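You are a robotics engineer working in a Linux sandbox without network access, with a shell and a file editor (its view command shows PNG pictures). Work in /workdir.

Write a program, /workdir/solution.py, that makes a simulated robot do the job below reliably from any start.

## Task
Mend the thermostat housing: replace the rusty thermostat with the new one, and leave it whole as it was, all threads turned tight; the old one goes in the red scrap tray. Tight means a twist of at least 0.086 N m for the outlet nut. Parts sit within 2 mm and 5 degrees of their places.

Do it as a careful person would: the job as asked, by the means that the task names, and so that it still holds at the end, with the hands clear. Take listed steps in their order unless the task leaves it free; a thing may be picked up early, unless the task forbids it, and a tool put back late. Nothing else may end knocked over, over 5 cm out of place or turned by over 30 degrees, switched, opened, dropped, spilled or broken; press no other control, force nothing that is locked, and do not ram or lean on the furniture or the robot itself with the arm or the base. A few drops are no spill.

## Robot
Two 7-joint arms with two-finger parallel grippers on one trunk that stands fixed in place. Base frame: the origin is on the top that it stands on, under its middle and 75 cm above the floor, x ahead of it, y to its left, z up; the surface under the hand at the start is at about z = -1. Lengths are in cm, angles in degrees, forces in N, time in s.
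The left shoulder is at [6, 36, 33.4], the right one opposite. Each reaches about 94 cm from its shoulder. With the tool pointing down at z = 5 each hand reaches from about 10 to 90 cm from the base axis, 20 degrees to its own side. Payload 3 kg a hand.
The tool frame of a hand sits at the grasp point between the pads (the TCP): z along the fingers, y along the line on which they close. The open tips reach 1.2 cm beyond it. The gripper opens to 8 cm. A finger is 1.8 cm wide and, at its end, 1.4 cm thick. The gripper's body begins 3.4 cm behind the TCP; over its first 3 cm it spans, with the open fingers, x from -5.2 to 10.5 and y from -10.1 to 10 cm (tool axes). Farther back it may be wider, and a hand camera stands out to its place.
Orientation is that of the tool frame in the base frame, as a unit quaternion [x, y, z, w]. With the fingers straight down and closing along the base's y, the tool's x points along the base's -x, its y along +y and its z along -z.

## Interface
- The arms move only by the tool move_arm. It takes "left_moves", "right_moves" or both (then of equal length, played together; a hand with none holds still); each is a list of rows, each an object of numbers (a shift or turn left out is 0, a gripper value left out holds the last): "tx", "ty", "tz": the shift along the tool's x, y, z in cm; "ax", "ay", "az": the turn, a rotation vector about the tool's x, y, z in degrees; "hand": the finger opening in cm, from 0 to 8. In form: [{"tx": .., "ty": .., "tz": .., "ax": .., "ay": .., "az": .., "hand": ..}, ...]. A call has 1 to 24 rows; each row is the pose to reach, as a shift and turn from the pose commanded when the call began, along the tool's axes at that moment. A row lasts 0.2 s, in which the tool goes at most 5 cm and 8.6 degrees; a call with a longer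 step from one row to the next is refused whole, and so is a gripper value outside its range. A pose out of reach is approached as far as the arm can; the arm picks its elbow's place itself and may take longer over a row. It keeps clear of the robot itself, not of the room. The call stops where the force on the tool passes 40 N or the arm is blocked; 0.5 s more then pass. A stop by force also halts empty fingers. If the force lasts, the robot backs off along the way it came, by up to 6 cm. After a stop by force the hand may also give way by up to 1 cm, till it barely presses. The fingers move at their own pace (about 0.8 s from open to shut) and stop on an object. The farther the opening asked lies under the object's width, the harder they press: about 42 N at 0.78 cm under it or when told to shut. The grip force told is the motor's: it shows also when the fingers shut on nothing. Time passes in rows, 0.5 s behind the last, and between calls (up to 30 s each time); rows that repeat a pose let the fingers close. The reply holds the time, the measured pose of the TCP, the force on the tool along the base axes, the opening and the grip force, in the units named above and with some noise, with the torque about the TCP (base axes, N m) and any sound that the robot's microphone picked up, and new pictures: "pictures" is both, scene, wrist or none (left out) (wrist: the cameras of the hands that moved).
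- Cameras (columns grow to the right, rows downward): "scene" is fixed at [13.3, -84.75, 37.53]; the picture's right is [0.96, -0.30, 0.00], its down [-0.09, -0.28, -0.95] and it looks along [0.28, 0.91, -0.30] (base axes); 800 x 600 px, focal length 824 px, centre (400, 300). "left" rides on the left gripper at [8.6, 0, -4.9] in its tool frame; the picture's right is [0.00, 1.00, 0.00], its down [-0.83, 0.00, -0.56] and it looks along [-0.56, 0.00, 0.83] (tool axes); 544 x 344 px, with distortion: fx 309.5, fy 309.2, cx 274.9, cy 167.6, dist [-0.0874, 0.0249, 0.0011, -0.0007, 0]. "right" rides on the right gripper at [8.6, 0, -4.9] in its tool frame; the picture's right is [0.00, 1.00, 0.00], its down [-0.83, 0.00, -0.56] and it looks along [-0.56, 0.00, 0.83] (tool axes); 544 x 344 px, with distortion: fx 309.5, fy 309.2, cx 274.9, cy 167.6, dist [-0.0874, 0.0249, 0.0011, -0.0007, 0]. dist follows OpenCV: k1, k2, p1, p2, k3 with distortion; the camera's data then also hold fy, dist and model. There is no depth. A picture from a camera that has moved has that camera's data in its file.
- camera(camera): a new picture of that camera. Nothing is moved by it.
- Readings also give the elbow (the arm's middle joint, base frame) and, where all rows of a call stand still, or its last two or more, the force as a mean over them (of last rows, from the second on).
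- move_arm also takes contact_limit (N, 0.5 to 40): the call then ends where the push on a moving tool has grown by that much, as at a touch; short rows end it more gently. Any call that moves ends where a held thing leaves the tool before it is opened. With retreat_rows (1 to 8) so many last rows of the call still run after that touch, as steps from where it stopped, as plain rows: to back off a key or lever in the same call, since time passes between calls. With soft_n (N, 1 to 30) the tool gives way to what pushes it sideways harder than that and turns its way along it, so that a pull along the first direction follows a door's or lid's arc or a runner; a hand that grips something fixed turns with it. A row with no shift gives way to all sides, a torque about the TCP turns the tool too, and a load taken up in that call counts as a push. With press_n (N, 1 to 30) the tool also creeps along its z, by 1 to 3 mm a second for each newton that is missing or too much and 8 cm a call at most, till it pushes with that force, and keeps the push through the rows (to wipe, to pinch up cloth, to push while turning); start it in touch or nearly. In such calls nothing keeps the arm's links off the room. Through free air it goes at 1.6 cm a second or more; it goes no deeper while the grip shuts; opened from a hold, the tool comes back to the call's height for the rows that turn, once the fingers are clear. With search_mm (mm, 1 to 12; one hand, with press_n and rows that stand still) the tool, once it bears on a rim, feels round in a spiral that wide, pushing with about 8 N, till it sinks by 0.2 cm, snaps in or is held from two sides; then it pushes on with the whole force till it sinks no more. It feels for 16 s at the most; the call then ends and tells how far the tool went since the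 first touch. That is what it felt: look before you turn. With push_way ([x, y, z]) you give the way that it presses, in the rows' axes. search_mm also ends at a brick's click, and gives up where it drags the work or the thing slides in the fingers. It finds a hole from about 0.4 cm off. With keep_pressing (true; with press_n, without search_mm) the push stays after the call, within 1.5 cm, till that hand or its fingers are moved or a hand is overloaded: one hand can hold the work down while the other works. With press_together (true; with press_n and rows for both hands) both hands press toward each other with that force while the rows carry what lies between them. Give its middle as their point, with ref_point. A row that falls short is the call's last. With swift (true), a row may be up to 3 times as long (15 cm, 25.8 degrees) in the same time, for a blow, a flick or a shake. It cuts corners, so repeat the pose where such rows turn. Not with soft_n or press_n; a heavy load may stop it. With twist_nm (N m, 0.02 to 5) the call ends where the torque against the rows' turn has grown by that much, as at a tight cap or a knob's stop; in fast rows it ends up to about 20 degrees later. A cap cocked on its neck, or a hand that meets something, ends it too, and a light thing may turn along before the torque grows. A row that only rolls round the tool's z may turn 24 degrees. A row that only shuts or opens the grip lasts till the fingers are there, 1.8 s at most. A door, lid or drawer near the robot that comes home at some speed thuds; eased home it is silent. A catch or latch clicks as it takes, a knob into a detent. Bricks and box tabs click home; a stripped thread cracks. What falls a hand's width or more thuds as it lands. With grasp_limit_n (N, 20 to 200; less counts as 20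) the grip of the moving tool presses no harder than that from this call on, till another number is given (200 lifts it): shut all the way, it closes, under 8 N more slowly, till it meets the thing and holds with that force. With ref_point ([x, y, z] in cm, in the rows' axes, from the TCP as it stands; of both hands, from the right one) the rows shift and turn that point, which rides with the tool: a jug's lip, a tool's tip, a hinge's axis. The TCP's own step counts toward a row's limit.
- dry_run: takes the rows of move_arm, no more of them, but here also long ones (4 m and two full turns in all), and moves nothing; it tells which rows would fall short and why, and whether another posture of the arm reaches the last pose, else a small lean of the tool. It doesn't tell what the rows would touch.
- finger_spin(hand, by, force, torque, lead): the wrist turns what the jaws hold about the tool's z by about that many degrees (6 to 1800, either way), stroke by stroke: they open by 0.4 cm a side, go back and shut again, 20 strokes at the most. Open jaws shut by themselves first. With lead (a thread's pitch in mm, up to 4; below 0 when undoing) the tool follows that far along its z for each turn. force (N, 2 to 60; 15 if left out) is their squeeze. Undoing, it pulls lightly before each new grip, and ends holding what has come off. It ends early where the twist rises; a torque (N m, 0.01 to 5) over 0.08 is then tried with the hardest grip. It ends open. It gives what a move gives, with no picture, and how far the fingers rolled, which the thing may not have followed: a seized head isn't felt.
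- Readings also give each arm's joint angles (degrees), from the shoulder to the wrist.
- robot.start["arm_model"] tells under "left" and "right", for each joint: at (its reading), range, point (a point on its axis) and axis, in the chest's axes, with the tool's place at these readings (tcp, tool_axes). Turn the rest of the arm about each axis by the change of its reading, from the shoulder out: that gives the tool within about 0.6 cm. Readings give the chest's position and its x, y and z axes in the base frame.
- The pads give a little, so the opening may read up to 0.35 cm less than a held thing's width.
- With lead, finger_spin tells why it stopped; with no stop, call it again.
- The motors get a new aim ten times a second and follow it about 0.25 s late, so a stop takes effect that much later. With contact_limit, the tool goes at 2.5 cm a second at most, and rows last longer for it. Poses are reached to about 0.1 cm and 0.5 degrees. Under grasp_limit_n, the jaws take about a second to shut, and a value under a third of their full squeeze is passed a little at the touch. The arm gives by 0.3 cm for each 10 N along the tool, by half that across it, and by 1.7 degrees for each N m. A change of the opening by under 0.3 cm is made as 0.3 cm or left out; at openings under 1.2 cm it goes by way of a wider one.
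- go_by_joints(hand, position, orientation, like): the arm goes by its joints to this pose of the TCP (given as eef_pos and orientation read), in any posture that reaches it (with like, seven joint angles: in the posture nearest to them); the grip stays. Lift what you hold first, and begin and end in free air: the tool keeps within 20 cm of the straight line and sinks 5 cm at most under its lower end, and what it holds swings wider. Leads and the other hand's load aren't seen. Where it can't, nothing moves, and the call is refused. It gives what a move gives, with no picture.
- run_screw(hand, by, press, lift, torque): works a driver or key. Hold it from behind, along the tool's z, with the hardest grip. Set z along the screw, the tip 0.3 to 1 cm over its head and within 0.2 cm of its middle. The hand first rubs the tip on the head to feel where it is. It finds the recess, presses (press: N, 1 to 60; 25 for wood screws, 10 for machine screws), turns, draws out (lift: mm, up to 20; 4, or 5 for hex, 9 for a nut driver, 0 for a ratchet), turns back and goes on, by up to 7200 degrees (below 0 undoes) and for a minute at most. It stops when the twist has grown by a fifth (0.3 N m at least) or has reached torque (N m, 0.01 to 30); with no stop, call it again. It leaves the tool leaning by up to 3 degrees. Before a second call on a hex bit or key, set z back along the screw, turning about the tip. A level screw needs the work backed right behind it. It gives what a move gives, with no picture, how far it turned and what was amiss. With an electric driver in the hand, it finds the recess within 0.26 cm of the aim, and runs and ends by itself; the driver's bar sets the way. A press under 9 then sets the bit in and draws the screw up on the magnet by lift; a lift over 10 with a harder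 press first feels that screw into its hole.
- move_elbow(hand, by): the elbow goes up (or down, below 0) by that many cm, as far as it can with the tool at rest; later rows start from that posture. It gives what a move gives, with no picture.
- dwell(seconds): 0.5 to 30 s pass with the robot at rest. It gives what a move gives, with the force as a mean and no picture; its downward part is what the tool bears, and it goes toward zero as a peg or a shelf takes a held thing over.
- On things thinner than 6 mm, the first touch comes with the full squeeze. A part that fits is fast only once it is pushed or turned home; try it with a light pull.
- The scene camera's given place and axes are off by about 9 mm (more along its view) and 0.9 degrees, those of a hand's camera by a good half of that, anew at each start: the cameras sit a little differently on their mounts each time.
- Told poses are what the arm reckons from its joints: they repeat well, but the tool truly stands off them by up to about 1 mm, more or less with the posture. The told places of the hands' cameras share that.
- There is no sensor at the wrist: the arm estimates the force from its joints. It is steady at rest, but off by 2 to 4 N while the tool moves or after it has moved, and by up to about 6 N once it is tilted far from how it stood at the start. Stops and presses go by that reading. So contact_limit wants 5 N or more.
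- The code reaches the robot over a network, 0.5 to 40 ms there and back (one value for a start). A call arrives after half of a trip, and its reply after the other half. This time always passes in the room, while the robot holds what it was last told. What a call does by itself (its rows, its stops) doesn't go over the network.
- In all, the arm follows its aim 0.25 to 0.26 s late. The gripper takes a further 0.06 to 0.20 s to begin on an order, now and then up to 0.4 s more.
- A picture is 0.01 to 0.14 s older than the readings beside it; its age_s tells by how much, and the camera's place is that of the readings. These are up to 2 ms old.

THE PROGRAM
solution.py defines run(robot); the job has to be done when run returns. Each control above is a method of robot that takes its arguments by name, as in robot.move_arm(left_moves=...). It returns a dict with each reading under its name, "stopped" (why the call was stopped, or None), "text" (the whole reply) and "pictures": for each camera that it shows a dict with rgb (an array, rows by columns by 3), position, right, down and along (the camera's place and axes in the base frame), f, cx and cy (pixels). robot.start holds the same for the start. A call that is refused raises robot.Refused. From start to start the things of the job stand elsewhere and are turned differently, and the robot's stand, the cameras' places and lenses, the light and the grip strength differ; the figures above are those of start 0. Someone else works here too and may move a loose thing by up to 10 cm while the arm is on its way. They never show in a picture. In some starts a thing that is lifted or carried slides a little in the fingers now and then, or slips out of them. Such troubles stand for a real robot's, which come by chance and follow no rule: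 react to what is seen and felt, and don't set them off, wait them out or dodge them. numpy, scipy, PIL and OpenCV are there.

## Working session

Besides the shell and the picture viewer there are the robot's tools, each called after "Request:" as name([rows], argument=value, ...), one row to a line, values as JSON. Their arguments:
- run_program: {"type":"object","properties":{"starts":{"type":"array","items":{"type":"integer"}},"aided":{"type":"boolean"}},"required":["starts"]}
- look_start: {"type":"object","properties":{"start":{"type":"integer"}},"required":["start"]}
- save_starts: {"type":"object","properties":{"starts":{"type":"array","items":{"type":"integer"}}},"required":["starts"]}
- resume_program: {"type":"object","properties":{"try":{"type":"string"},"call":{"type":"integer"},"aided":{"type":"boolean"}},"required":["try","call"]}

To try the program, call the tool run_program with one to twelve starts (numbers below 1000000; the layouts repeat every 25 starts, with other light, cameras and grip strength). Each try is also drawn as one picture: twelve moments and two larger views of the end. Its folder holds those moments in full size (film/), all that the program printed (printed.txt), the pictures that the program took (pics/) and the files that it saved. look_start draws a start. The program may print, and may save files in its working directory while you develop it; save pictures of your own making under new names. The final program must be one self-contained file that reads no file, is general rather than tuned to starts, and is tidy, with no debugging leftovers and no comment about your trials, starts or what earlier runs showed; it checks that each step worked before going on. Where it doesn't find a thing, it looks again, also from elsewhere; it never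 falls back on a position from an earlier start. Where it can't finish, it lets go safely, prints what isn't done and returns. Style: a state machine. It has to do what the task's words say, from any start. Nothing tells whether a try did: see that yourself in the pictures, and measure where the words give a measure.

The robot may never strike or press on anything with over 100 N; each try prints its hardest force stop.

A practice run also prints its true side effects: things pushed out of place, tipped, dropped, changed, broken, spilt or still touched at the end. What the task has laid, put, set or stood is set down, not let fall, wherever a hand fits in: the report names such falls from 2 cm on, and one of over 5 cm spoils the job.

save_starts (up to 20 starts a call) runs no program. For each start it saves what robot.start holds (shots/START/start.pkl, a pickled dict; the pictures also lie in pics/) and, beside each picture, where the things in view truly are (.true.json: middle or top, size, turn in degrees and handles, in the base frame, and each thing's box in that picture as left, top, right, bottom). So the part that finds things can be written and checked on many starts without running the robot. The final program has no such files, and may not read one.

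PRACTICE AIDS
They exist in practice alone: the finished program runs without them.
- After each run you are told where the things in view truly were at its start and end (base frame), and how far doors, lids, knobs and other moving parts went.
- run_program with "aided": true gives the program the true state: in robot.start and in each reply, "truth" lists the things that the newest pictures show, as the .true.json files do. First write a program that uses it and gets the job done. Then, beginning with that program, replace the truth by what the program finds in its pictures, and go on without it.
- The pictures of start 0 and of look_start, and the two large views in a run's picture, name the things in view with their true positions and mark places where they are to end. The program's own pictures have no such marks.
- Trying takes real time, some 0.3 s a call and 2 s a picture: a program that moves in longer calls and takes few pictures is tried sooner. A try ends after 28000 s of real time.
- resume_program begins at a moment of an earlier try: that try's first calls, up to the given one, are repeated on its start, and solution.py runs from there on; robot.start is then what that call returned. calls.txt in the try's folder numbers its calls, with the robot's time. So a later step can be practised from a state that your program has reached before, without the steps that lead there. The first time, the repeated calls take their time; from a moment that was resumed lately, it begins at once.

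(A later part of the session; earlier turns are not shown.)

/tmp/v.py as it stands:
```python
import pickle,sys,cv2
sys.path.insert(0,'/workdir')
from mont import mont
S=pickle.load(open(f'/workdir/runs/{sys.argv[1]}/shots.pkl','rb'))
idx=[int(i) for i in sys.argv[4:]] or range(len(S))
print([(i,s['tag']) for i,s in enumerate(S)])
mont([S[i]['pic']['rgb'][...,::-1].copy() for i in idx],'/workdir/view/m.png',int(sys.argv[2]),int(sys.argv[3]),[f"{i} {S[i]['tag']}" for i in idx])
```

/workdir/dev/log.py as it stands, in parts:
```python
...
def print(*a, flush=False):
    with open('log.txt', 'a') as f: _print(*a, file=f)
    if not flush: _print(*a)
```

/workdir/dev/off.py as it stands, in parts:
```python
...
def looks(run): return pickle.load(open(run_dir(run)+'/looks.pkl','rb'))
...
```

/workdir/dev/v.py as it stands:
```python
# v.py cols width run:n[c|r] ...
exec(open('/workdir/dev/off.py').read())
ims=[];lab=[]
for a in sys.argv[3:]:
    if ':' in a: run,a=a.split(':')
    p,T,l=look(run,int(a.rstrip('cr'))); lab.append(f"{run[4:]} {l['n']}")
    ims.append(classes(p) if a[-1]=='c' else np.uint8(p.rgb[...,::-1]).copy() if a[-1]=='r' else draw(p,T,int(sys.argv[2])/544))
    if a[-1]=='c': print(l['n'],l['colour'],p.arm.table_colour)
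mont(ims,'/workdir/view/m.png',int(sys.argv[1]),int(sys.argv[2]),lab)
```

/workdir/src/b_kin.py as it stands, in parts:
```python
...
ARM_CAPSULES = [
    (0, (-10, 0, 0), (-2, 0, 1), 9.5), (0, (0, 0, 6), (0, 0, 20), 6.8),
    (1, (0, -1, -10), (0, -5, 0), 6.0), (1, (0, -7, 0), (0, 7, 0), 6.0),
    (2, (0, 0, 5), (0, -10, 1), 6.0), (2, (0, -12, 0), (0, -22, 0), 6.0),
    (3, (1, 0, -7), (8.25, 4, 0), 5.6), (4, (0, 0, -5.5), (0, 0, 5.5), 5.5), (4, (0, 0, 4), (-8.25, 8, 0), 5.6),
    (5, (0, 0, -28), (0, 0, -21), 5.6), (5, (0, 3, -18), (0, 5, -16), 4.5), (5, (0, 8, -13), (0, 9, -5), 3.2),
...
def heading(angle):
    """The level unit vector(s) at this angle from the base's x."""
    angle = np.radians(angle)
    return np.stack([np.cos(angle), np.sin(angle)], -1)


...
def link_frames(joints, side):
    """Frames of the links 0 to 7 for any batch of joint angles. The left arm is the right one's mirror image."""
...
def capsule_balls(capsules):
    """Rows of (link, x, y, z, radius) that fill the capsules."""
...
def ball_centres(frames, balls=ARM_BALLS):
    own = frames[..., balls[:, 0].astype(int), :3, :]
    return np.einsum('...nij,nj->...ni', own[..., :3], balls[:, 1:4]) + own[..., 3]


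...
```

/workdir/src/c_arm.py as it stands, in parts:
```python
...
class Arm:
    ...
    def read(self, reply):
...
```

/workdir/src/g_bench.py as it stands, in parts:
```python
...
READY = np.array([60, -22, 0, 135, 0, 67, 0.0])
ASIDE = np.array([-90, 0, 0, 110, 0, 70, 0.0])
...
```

View /workdir/runs/021_start15/film.png

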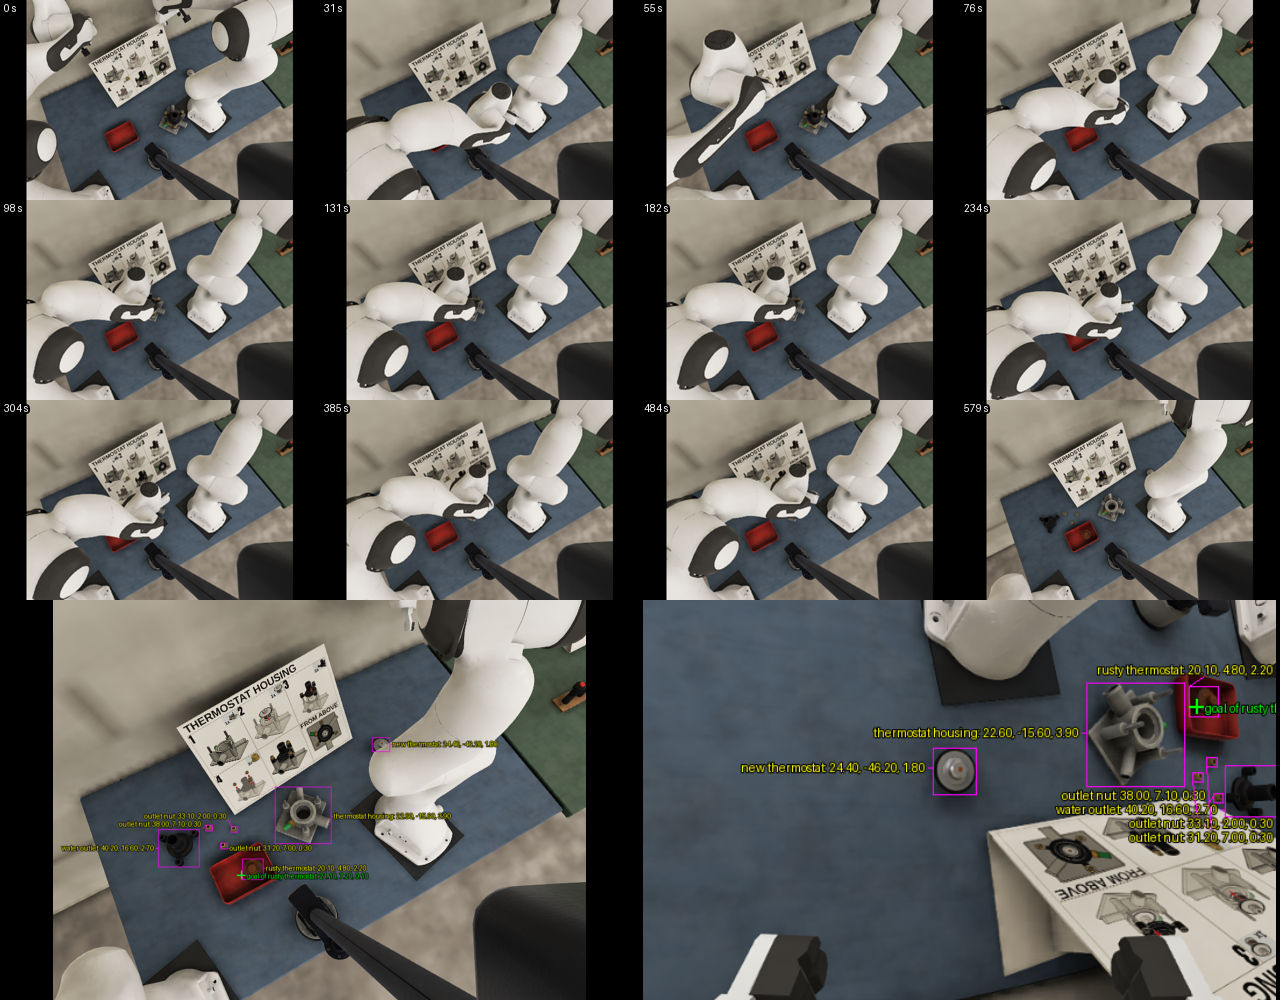

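View /workdir/start0/pics/000_scene.png

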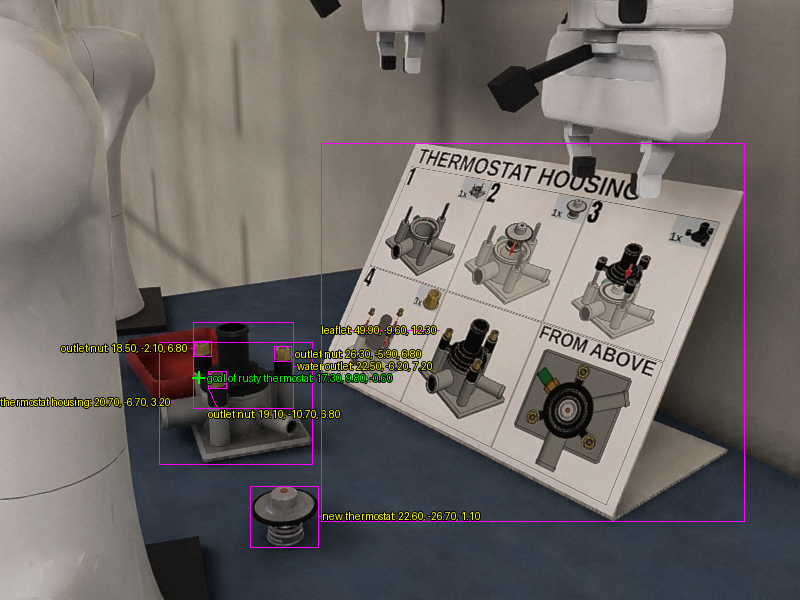

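```bash
cd /workdir && cat mont.py && ls shots | tr '\n' ' ' && ls shots/15 shots/15/pics && python - <<'E'
import json,pickle
L=json.load(open('dev/layouts.json'))
for k,v in L.items():
    try: s=pickle.load(open(f'shots/{k}/start.pkl','rb')); e=(s['left_eef_pos'],s['right_eef_pos'],s['pictures']['scene']['position'])
    except Exception as x: e=x
    print(k,[round(a) for a in v['c']],round(v['yaw']),[round(a) for a in v['new']],v['tray'] and [round(a) for a in v['tray']],v['leaf'] and [round(a) for a in v['leaf']],[[round(a) for a in p] for p in e])
E
```

```text
import sys,cv2,numpy as np
def mont(files,out,cols=3,w=640,labels=None):
    ims=[]
    for i,f in enumerate(files):
        im=cv2.imread(f) if isinstance(f,str) else f
        h=int(im.shape[0]*w/im.shape[1])
        im=cv2.resize(im,(w,h),interpolation=cv2.INTER_AREA if w<im.shape[1] else cv2.INTER_CUBIC)
        cv2.putText(im,str(labels[i] if labels else (f[-28:] if isinstance(f,str) else i)),(5,18),0,0.55,(0,255,255),1)
        ims.append(im)
    H=max(i.shape[0] for i in ims)
    ims=[np.pad(i,((0,H-i.shape[0]),(0,0),(0,0))) for i in ims]
    while len(ims)%cols: ims.append(np.zeros_like(ims[0]))
    cv2.imwrite(out,np.vstack([np.hstack(ims[i:i+cols]) for i in range(0,len(ims),cols)]))
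if __name__=='__main__':
    mont(sys.argv[4:],sys.argv[1],int(sys.argv[2]),int(sys.argv[3]))
0 1 10 1007 11 13 14 15 16 17 18 19 2 20 21 22 23 24 25 26 3 31 37 38 4 48 5 5032 57 6 62 7 8 9 shots/15:
pics
start.pkl

shots/15/pics:
000_left.json
000_left.png
000_left.true.json
000_right.json
000_right.png
000_right.true.json
000_scene.json
000_scene.png
000_scene.true.json
0 [21, -6] -86 [23, -27] [17, 10, -78] [50, -10, -67] [[46, 16, 35], [50, -26, 28], [13, -85, 38]]
1 [20, -11] -72 [33, -26] [15, 21, -80] [50, -9, -75] [[48, 2, 32], [57, -36, 24], [-41, 48, 54]]
2 [20, -11] -105 [23, -30] [20, 12, -87] [48, -26, -80] [[56, 2, 34], [50, -43, 32], [-61, 68, 39]]
3 [12, 16] -48 [16, -4] [26, 36, -96] [51, 17, -84] [[31, 46, 35], [48, 7, 26], [-24, -47, 32]]
4 [22, -21] -59 [27, -37] [18, 10, -77] [43, -3, -66] [[56, -6, 34], [41, -54, 34], [9, -129, 64]]
5 [19, 12] -154 [10, -10] [29, 40, -105] [44, -4, -107] [[39, 55, 26], [48, 5, 25], [-58, -52, 64]]
6 [8, -14] -22 [26, -10] [11, 13, -81] [45, -17, -87] [[48, -9, 28], [43, -51, 27], [-10, -13, 105]]
57 [18, 17] 42 [3, 18] [4, -14, 84] None [[45, 50, 32], [61, 5, 26], [72, -94, 57]]
8 [21, -2] -116 [12, -22] [20, 19, -88] [45, 0, -85] [[52, 30, 26], [47, -13, 33], [-10, -1, 87]]
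9 [23, -11] -99 [10, -22] [25, 16, -99] [48, -14, -91] [[50, 12, 35], [45, -33, 26], [-10, -1, 88]]
10 [10, 18] -31 [15, -2] [22, 39, -92] [50, 12, -83] [[35, 52, 25], [48, 8, 25], [-7, 5, 98]]
11 [22, -18] -42 [7, -11] [21, 20, -93] [45, -4, -90] [[48, -3, 27], [40, -54, 26], [-12, -10, 102]]
37 [9, 17] -68 [12, -7] [25, 42, -98] [50, 22, -104] [[35, 53, 29], [53, 8, 35], [-72, -47, 59]]
13 [18, 18] 43 [1, 16] [10, -12, 91] None [[35, 53, 33], [58, 10, 27], [61, -63, 36]]
38 [12, -18] -137 [29, -16] [20, 12, -89] [49, -3, -90] [[57, -3, 31], [33, -46, 33], [-4, -21, 96]]
14 [16, -17] -125 [32, -11] [23, 27, -94] [52, 8, -91] [[56, -7, 28], [36, -53, 30], [-1, -5, 106]]
15 [10, -19] -67 [24, -46] [21, 7, -102] [44, -22, -95] [[57, -3, 31], [45, -49, 27], [-6, 3, 100]]
16 [19, -12] -146 [19, -29] [20, 8, -93] [47, -20, -91] [[55, 6, 28], [44, -52, 36], [-45, 79, 47]]
17 [16, 11] -120 [12, -21] [26, 29, -103] [44, -12, -106] [[39, 55, 28], [55, 9, 30], [-39, -44, 33]]
18 [11, -17] -101 [20, 6] [14, 19, -81] [45, 3, -78] [[48, -4, 27], [42, -52, 24], [-54, 34, 40]]
19 [17, 14] -68 [21, -5] [27, 37, -101] [49, -6, -100] [[39, 55, 27], [58, 1, 27], [1, 22, 102]]
20 [21, -5] -100 [22, -21] [21, 20, -90] [46, -8, -86] [[51, 22, 25], [44, -19, 25], [-31, 56, 41]]
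21 [22, -8] -112 [3, -16] [20, 19, -90] [44, 4, -86] [[47, 13, 35], [56, -41, 29], [-8, -18, 102]]
22 [20, -19] -153 [22, -39] None [43, -1, -81] [[56, -6, 33], [34, -49, 26], [5, -95, 46]]
23 [16, 10] 119 [-1, 20] [3, -14, -173] None [[45, 45, 31], [62, 2, 29], [34, -8, 113]]
24 [24, -3] -78 [13, -22] None [46, 0, -101] [[55, 26, 33], [45, -19, 34], [-41, -45, 47]]
```

```bash
cd /workdir && python mont.py view/m.png 5 320 $(for k in 0 1 2 3 4 5 6 57 8 9 10 11 37 13 38 14 15 16 17 18 19 20 21 22 23; do echo shots/$k/pics/000_scene.png; done); cat runs/021_start15/printed.txt | tail -20
```

```text
Not done: FIT_NEW the arms cannot change places
```

View /workdir/view/m.png

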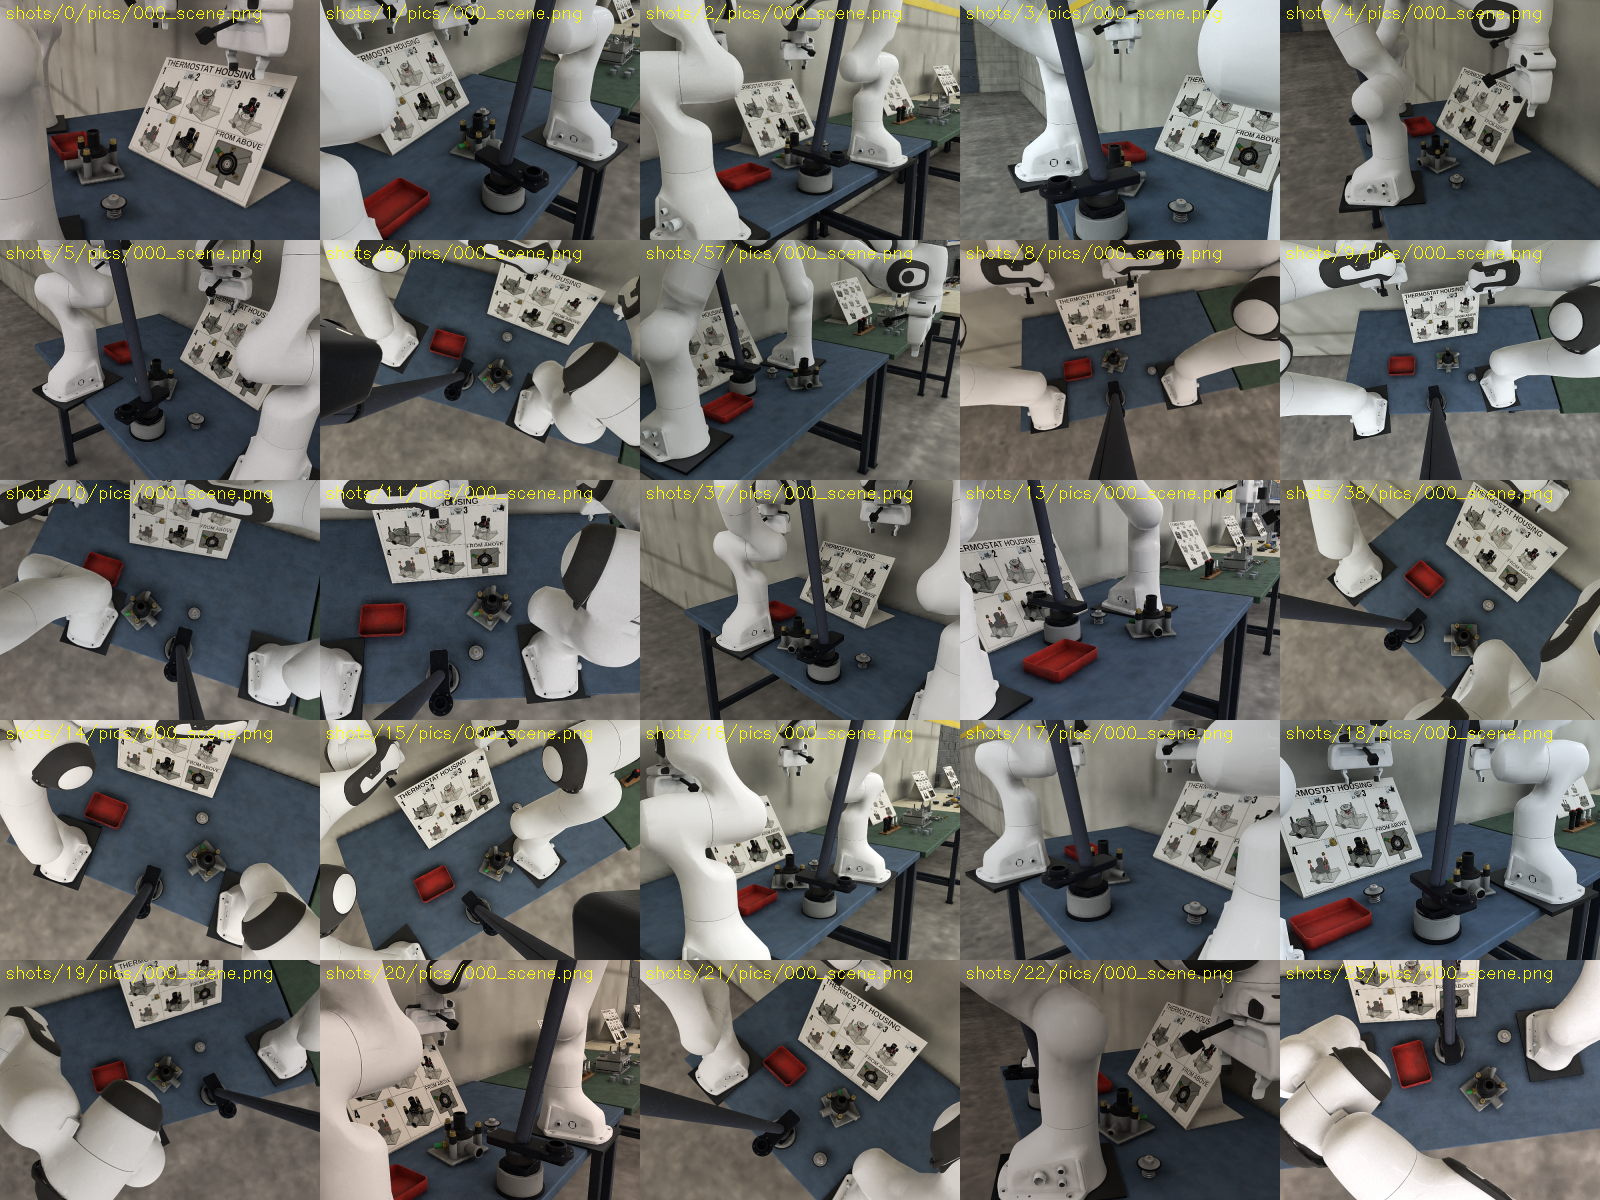

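```bash
cd /workdir && grep -n "sees nut\|spot nut" runs/021_start3/log.txt | cut -c1-200; tail -42 runs/021_start3/log.txt | cut -c1-220; python - <<'E'
import pickle
L=pickle.load(open('runs/021_start3/looks.pkl','rb'))
last=None
for l in L:
    s=sorted((t['name'][:8],*[round(x,1) for x in t.get('centre',t.get('top'))],round(t['yaw'])) for t in l['truth'] if 'nut' in t['name'] and t.get('centre',t.get('top'))[2]<3)
    if s!=last: print(l['n'],l['frame'][:3,3].round(1),s)
    last=s
E
```

```text
46: 106    206   sees nut True 0.98 [32.73 -5.02 -0.67] 169.53 err [-0.07 -0.02 -0.02] 0.5 tilt 0
64: 157    349   sees nut True 0.92 [24.75 -9.05 -0.67] 171.7 err [-0.05 -0.05 -0.02] 0.7 tilt 0
83: 212    497   sees nut True 0.92 [34.13 -9.97 -0.67] 113.44 err [-0.07  0.03 -0.02] 0.4 tilt 0
162: 357    646   sees nut True 0.94 [32.76 -4.98 -0.67] 169.51 err [-0.04  0.02 -0.02] 0.5 tilt 0
163: 359    649    spot nut 0.8 [34.23 -9.97 -0.82] 172.95 0.0 err [ 0.03  0.03 -0.17] -0.1 tilt 0
164: 359    649   sees nut True 0.97 [34.23 -9.96 -0.82] 173.67 err [ 0.03  0.04 -0.17] 0.7 tilt 0
 293    576   sees rusty thermostat True 0.56 [25.39 33.71 -0.27] 64.18 err [-0.11  0.11  0.01] 0.2 tilt 0
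 293    576  fit_new ========= cpu 23
 297    585   approach right [ 16.16  -3.45  10.13 201.49   0.  ] cost r9 r1 r3 l2 l2 q [  24.   -4.   52.  166.   12.   17. -136.]
 298    585   sees new thermostat True 1.0 [16.35 -3.86 -0.67] 3.54 err [-0.05  0.04  0.01] -0.5 tilt 0
 300    586   sees new thermostat True 0.92 [16.35 -3.88 -0.67] 4.88 err [-0.05  0.02  0.01] -0.1 tilt 0
 301    587   settle [ 0.04 -0.    0.01] [0.07 0.06] F [1.  0.3 1.3]
 303    589   settle [ 0.   -0.   -0.02] [-0.06  0.06] F [0.8 1.4 1.6]
 304    590   grasp new thermostat 1.97 29.9 [-0.    0.    4.33] F [0.7 1.4 1.8]
 306    591   check_hold new thermostat 0.77 gap 1.97 fit [ 0.02 -0.    4.33] [-0.2  1.  -0.2] hold [-0.    0.    4.33] err [ 0.02 -0.07  0.06] -0.1 tilt 0
 306    591    take_up right
 312    603   approach right [22.94 10.85 12.96 65.79  0.04] cost r7 r1 r9 q [ 61.  12.   9. 138.  -3.  30.   6.]
 313    603   check_hold new thermostat 0.79 gap 1.99 fit [0.06 0.02 4.41] [-0.4  0.9  0.2] hold [-0.    0.    4.33] err [0.01 0.1  0.1 ] -0.3 tilt 1
 314    603   sees housing True 0.96 [22.93 10.89 -0.67] 45.67 err [-0.01  0.04  0.03] -0.3 tilt 0
 316    605   check_hold new thermostat 0.46 gap 1.99 fit [-0.01  0.01  4.36] [-0.4  0.3  0.3] hold [-0.    0.    4.33] err [-0.01  0.01  0.16] -0.3 tilt 1
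 317    605   sees housing True 0.88 [22.93 10.87 -0.67] 45.78 err [-0.    0.02  0.03] -0.2 tilt 0
 319    607   settle [-0.    0.04  0.03] [-0.06 -0.16] F [0.5 1.5 2. ]
 320    608   move [0.04 0.07 0.21] F [-0.2 -0.6  6.4] 1.99
 323    611  fit_outlet ========= cpu 26
 323    611    take_up right
 329    621   approach right [ 42.05 -12.94  10.13  65.78   0.  ] cost r10 r1 r1 l1 l2 r10 q [ 44.   8. -11. 151.   4.  22. -36.]
 330    621   sees outlet True 0.94 [ 42.07 -12.93  -0.67] 45.87 err [0.04 0.07 0.03] -0.1 tilt 0
 332    622   sees outlet True 0.9 [ 42.06 -12.93  -0.67] 45.85 err [0.03 0.07 0.03] -0.1 tilt 0
 334    623   settle [-0.03 -0.02  0.06] [-0.25  0.13] F [-0.1  0.7  2.5]
 336    626   settle [-0.01 -0.01 -0.02] [-0.25  0.13] F [0.  0.5 2. ]
 337    627   grasp outlet 3.2 30.5 [-0.02  0.    4.78] F [0.1 0.7 2.4]
 339    628   check_hold outlet 0.91 gap 3.2 fit [-0.03  0.01  4.78] [-0.1 -0.3 -0.1] hold [-0.02  0.    4.78] err [-0.01 -0.04  0.08] -0.1 tilt 0
 342    632   approach right [22.93 10.86 13.41 65.44  0.1 ] cost r1 q [ 65.  11.   5. 138.  -2.  31.   6.]
 343    632   check_hold outlet 0.86 gap 3.2 fit [-0.01  0.    4.78] [-0.1 -0.2 -0.1] hold [-0.02  0.    4.78] err [ 0.04 -0.01  0.09] -0.1 tilt 0
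 344    632   sees housing True 0.96 [22.93 10.89 -0.67] 45.67 err [0.   0.04 0.03] -0.3 tilt 0
 346    634   check_hold outlet 0.86 gap 3.2 fit [-0.01  0.01  4.76] [-0.1 -0.2 -0.2] hold [-0.02  0.    4.78] err [0.04 0.04 0.  ] -0.6 tilt 0
 347    634   sees housing True 0.91 [22.93 10.9  -0.67] 45.7 err [-0.    0.05  0.03] -0.3 tilt 0
 348    635   settle [0.01 0.03 0.  ] [-0.26  0.1 ] F [0.2 0.2 1.3]
 349    636   move [0.04 0.06 0.04] F [0.8 0.6 1.6] 3.2
 350    641   move [0.01 0.03 0.09] F [0.4 0.8 3.7] 3.2
 353    644  fit_nut ========= cpu 29
 356    646   approach right [32.73 -5.02 13.03 79.53  0.  ] cost r11 r8 l8 q [ 53.   0.  -4. 155.   1.  25. -31.]
 357    646   sees nut True 0.94 [32.76 -4.98 -0.67] 169.51 err [-0.04  0.02 -0.02] 0.5 tilt 0
 359    649    spot nut 0.8 [34.23 -9.97 -0.82] 172.95 0.0 err [ 0.03  0.03 -0.17] -0.1 tilt 0
 359    649   sees nut True 0.97 [34.23 -9.96 -0.82] 173.67 err [ 0.03  0.04 -0.17] 0.7 tilt 0
 359    649    TROUBLE in approach no hand gets there
Not done: FIT_NUT no hand gets there
 359    649  END
3 [36.  29.9 42. ] []
101 [32.9 -5.1  1.8] [('outlet n', 32.8, -5.0, 0.5, -41)]
106 [32.8 -5.1  4.3] [('outlet n', 32.8, -5.0, -0.1, -41)]
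152 [24.9 -9.   1.8] [('outlet n', 24.8, -9.0, 0.8, 81), ('outlet n', 32.8, -5.0, -0.1, -41)]
157 [24.8 -9.1  4.2] [('outlet n', 24.8, -9.0, -0.1, 81), ('outlet n', 32.8, -5.0, -0.1, -41)]
207 [ 34.1 -10.    1.9] [('outlet n', 24.8, -9.0, -0.1, 81), ('outlet n', 32.8, -5.0, -0.1, -41), ('outlet n', 34.1, -10.1, 0.9, 83)]
212 [ 34.1 -10.    4.4] [('outlet n', 24.8, -9.0, -0.1, 81), ('outlet n', 32.8, -5.0, -0.1, -41), ('outlet n', 34.2, -10.0, -0.1, 83)]
359 [32.8 -5.1  2.1] [('outlet n', 24.8, -9.0, -0.1, 81), ('outlet n', 27.4, -2.1, -0.1, -44), ('outlet n', 34.2, -10.0, -0.1, 83)]
```

```bash
cd /workdir && for s in 4 13; do tail -12 runs/021_start$s/log.txt | cut -c1-260; echo; done
```

```text
  77    300   check_hold nut 0.98 gap 1.27 fit [-0.03  0.04  1.63] [0.2 2.  0. ] hold [0.  0.  1.5] err [-0.02 -0.08  0.07] 0.4 tilt 0
  78    302   move [-0.01  0.02  0.28] F [-1.4  2.6  6.9] 1.27
  82    305   sees nut True 1.0 [23.95 -4.88 -0.52] -80.51 err [-0.05  0.02 -0.07] 0.5 tilt 0
  82    305  undo_nut ========= cpu 8
  83    305    dry: left hand would fall short: row 6, 7, 8 (row 6: the arm would meet the robot's body; by 2.7 cm and 0.0 degrees; another posture of the arm reaches the las
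  84    305    dry: left hand would fall short: row 6, 7, 8 (row 6: the arm would meet the robot's body; by 2.6 cm and 0.0 degrees; another posture of the arm reaches the las
  84    305    take_up left
  88    310    dry: left hand would fall short: row 6, 7, 8 (row 6: the arm would meet the robot's body; by 2.7 cm and 0.0 degrees; another posture of the arm reaches the las
  89    310    dry: left hand would fall short: row 6, 7, 8 (row 6: the arm would meet the robot's body; by 2.6 cm and 0.0 degrees; another posture of the arm reaches the las
  89    310    TROUBLE in approach no hand gets there
Not done: UNDO_NUT no hand gets there
  89    310  END

  36     50    sees housing True 0.77 [18.4  17.97 -0.89] 133.23 err [-0.16  0.1  -0.19] 0.2 tilt 0
  39     53    approach right [ 18.79  18.04  13.11 190.     0.  ] cost r1 q [  48.   22.   28.  126.  -17.   36. -102.]
  41     54    sees housing True 0.68 [18.45 17.89 -0.89] 132.72 err [-0.11  0.02 -0.19] -0.3 tilt 0
  41     54   calibrate 0.77 [-0.12  0.2  -0.39] [-0.01  0.12  0.09] [18.47 17.87 -0.71] err [-0.09  0.01 -0.01] 0.0 tilt 0
  41     54  make_room ========= cpu 6
  41     54  undo_nut ========= cpu 6
  42     54    dry: right hand would fall short: row 8 (row 8: the arm would meet the robot's body; by 0.0 cm and 6.0 degrees; no clear posture reaches the last pose from her
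  42     54    take_up right
  46     62    dry: right hand would fall short: row 8 (row 8: the arm would meet the robot's body; by 0.0 cm and 5.0 degrees; no clear posture reaches the last pose from her
  46     62    TROUBLE in approach no hand gets there
Not done: UNDO_NUT no hand gets there
  46     62  END
```

```bash
cd /workdir && export OMP_NUM_THREADS=1 OPENBLAS_NUM_THREADS=1; grep -n "thermostat" runs/021_start0/log.txt | cut -c1-170 | tail -8;  grep -n "thermostat" runs/021_start1/log.txt | cut -c1-170 | tail -8; python dev/v.py 3 544 021_start15:249 255 266 249c 255c 266c 021_start3:306 316 316c
```

```text
102: 247    544    spot rusty thermostat 0.13 [ 5.   -0.16 -0.63] 21.48 0.0 err [-11.7  -12.56  -0.05] 0.5 tilt 0
103: 247    544   sees rusty thermostat False 0.42 [16.76 12.3  -0.63] 21.61 err [ 0.06 -0.1  -0.05] -0.4 tilt 0
105: 251    546    spot rusty thermostat 0.13 [ 4.39 -0.46 -0.63] 21.84 0.0 err [-12.31 -12.86  -0.05] -0.2 tilt 0
106: 251    546   sees rusty thermostat False 0.27 [16.76 12.3  -0.63] 21.61 err [ 0.06 -0.1  -0.05] -0.4 tilt 0
108: 255    549    spot rusty thermostat 0.18 [ 4.25  2.92 -0.62] 20.89 0.0 err [-12.45  -9.48  -0.04] -0.1 tilt 0
109: 255    549   sees rusty thermostat False 0.0 [16.76 12.3  -0.63] 21.61 err [ 0.06 -0.1  -0.05] -0.4 tilt 0
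110: 255    549   TROUBLE in scrap_old the rusty thermostat is not to be seen
111:Not done: SCRAP_OLD the rusty thermostat is not to be seen
117: 277    587    spot rusty thermostat 0.24 [30.07 -6.86 -0.22] 20.86 0.0 err [0.07 0.14 0.06] -0.1 tilt 0
118: 277    587   sees rusty thermostat False 0.37 [29.95 -6.88 -0.29] 21.1 err [-0.05  0.12 -0.01] 0.1 tilt 0
120: 281    591    spot rusty thermostat 0.21 [30.01 -7.15 -0.3 ] 20.92 0.0 err [ 0.01 -0.15 -0.02] -0.1 tilt 0
121: 281    591   sees rusty thermostat False 0.33 [29.95 -6.88 -0.29] 21.1 err [-0.05  0.12 -0.01] 0.1 tilt 0
123: 285    594    spot rusty thermostat 0.24 [30.12 -6.89 -0.29] 19.92 0.0 err [ 0.12  0.11 -0.01] -0.1 tilt 0
124: 285    594   sees rusty thermostat False 0.4 [29.95 -6.88 -0.29] 21.1 err [-0.05  0.12 -0.01] 0.1 tilt 0
125: 285    594   TROUBLE in scrap_old the rusty thermostat is not to be seen
126:Not done: SCRAP_OLD the rusty thermostat is not to be seen
249 [-0.18  0.13  4.39] [-0.18  0.13  4.39]
255 [-0.17  0.13  4.41] [-0.17  0.13  4.41]
266 [-0.16  0.13  4.34] [-0.16  0.13  4.34]
316 [-0.19  0.15  4.31] [-0.2   0.15  4.31]
```

View /workdir/view/m.png

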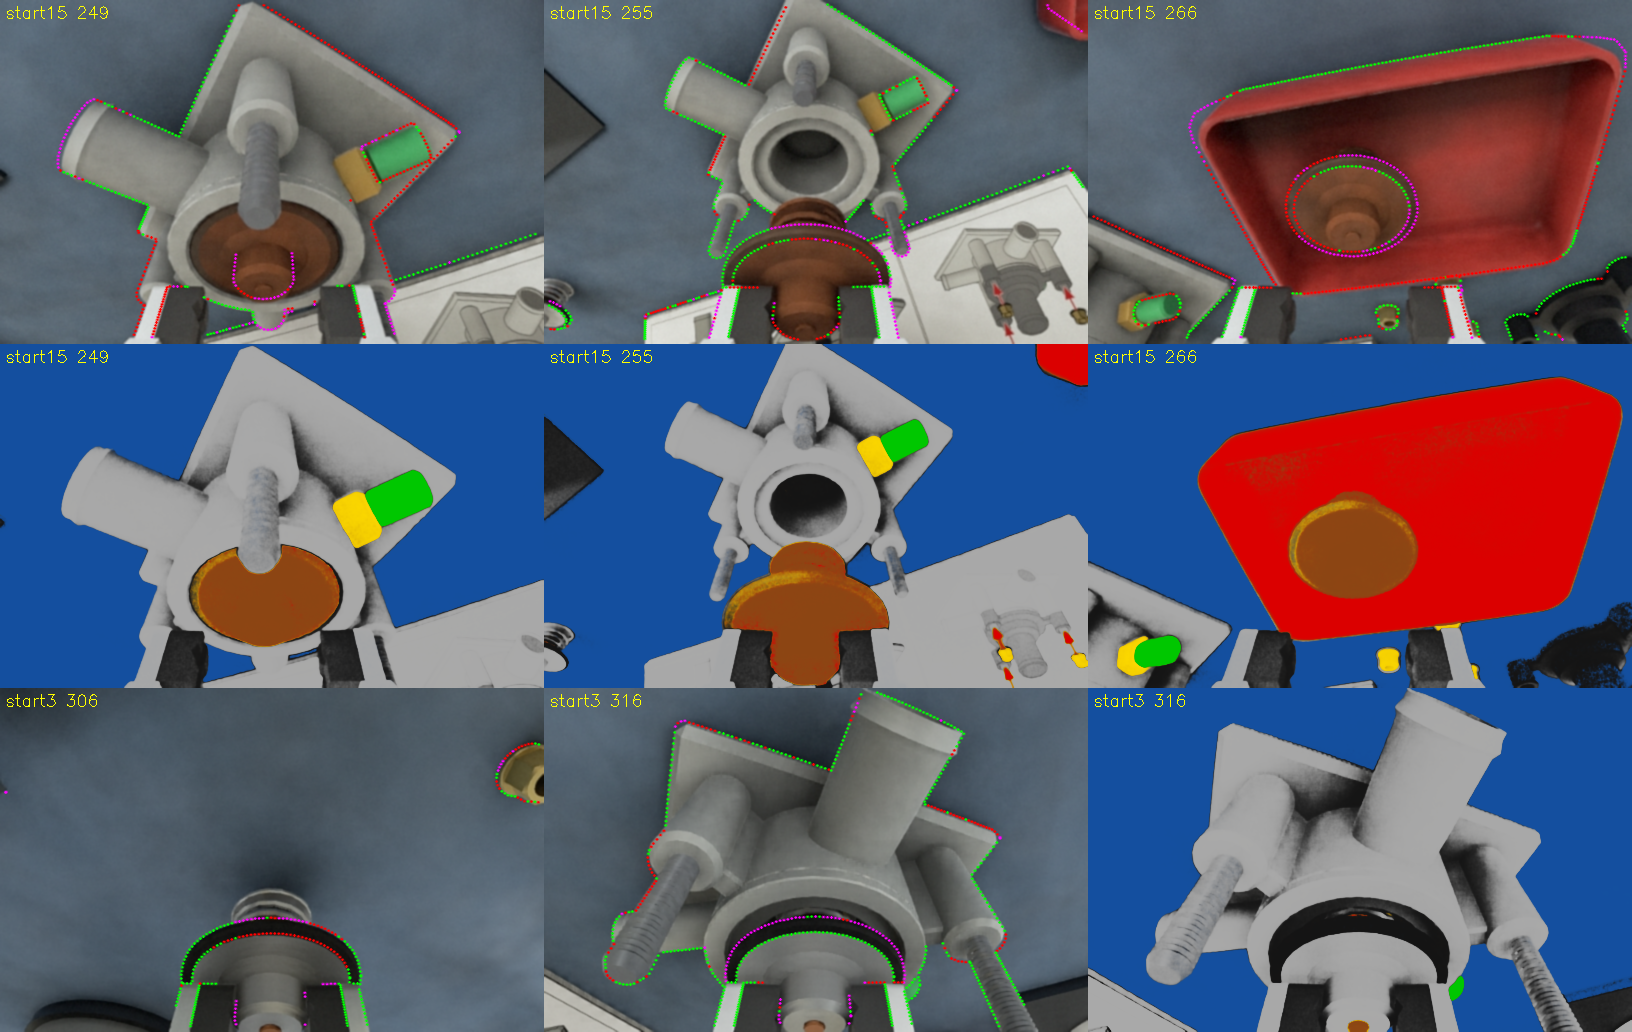

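```bash
cd /workdir && export OMP_NUM_THREADS=1 OPENBLAS_NUM_THREADS=1; python - <<'E'
exec(open('dev/off.py').read())
B=capsule_balls([c for c in ARM_CAPSULES if c[0]>=1])
def ext(*qs):
    T=np.concatenate([np.linspace(a,b,20) for a,b in zip(qs[:-1],qs[1:])]); F=link_frames(T,'left'); c=ball_centres(F,B)
    o=[]
    for a in (0,15,180,165): o.append(((c[...,:2]@heading(a))+B[:,4]).max())
    print(np.round(o), 'zmin',F[:,7,2,3].min().round(), 'ymax',(c[...,1]+B[:,4]).max().round())
def T(q1,q2,q4): return np.array([q1,q2,0,q4,0,180-q2-q4,0.])
ext(READY,ASIDE)
ext(READY,T(-30,-35,150),ASIDE)
ext(READY,T(20,-35,150),T(-70,-35,150),ASIDE)
ext(READY,T(20,-35,150),T(-90,-35,150),ASIDE)
ext(READY,T(20,-35,150),T(-90,-35,150),T(-90,0,70))
ext(READY,T(20,-35,150),T(-90,-35,150),T(-90,-10,90))
ext(READY,READY)
E
grep -h -B1 -A3 "go_by_joints" runs/021_start15/calls.txt | head -20
```

```text
[59. 70.  7. 28.] zmin 38.0 ymax 97.0
[49. 57. 12. 28.] zmin 35.0 ymax 97.0
[47. 56. 13. 28.] zmin 35.0 ymax 97.0
[46. 56. 13. 28.] zmin 35.0 ymax 97.0
[46. 56. 13. 27.] zmin 35.0 ymax 91.0
[46. 56. 13. 26.] zmin 35.0 ymax 89.0
[37. 37.  6. 16.] zmin 38.0 ymax 49.0
14 16.7 s camera
15 23.4 s go_by_joints
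16 27.3 s go_by_joints
17 27.6 s dry_run
18 28.4 s move_arm
19 31.3 s move_arm
--
35 55.8 s move_arm
36 56.6 s go_by_joints
37 56.6 s dry_run
38 57.3 s move_arm
39 60.2 s move_arm
--
268 570.5 s move_arm
269 572.0 s go_by_joints
270 576.8 s go_by_joints
271 579.5 s go_by_joints
```

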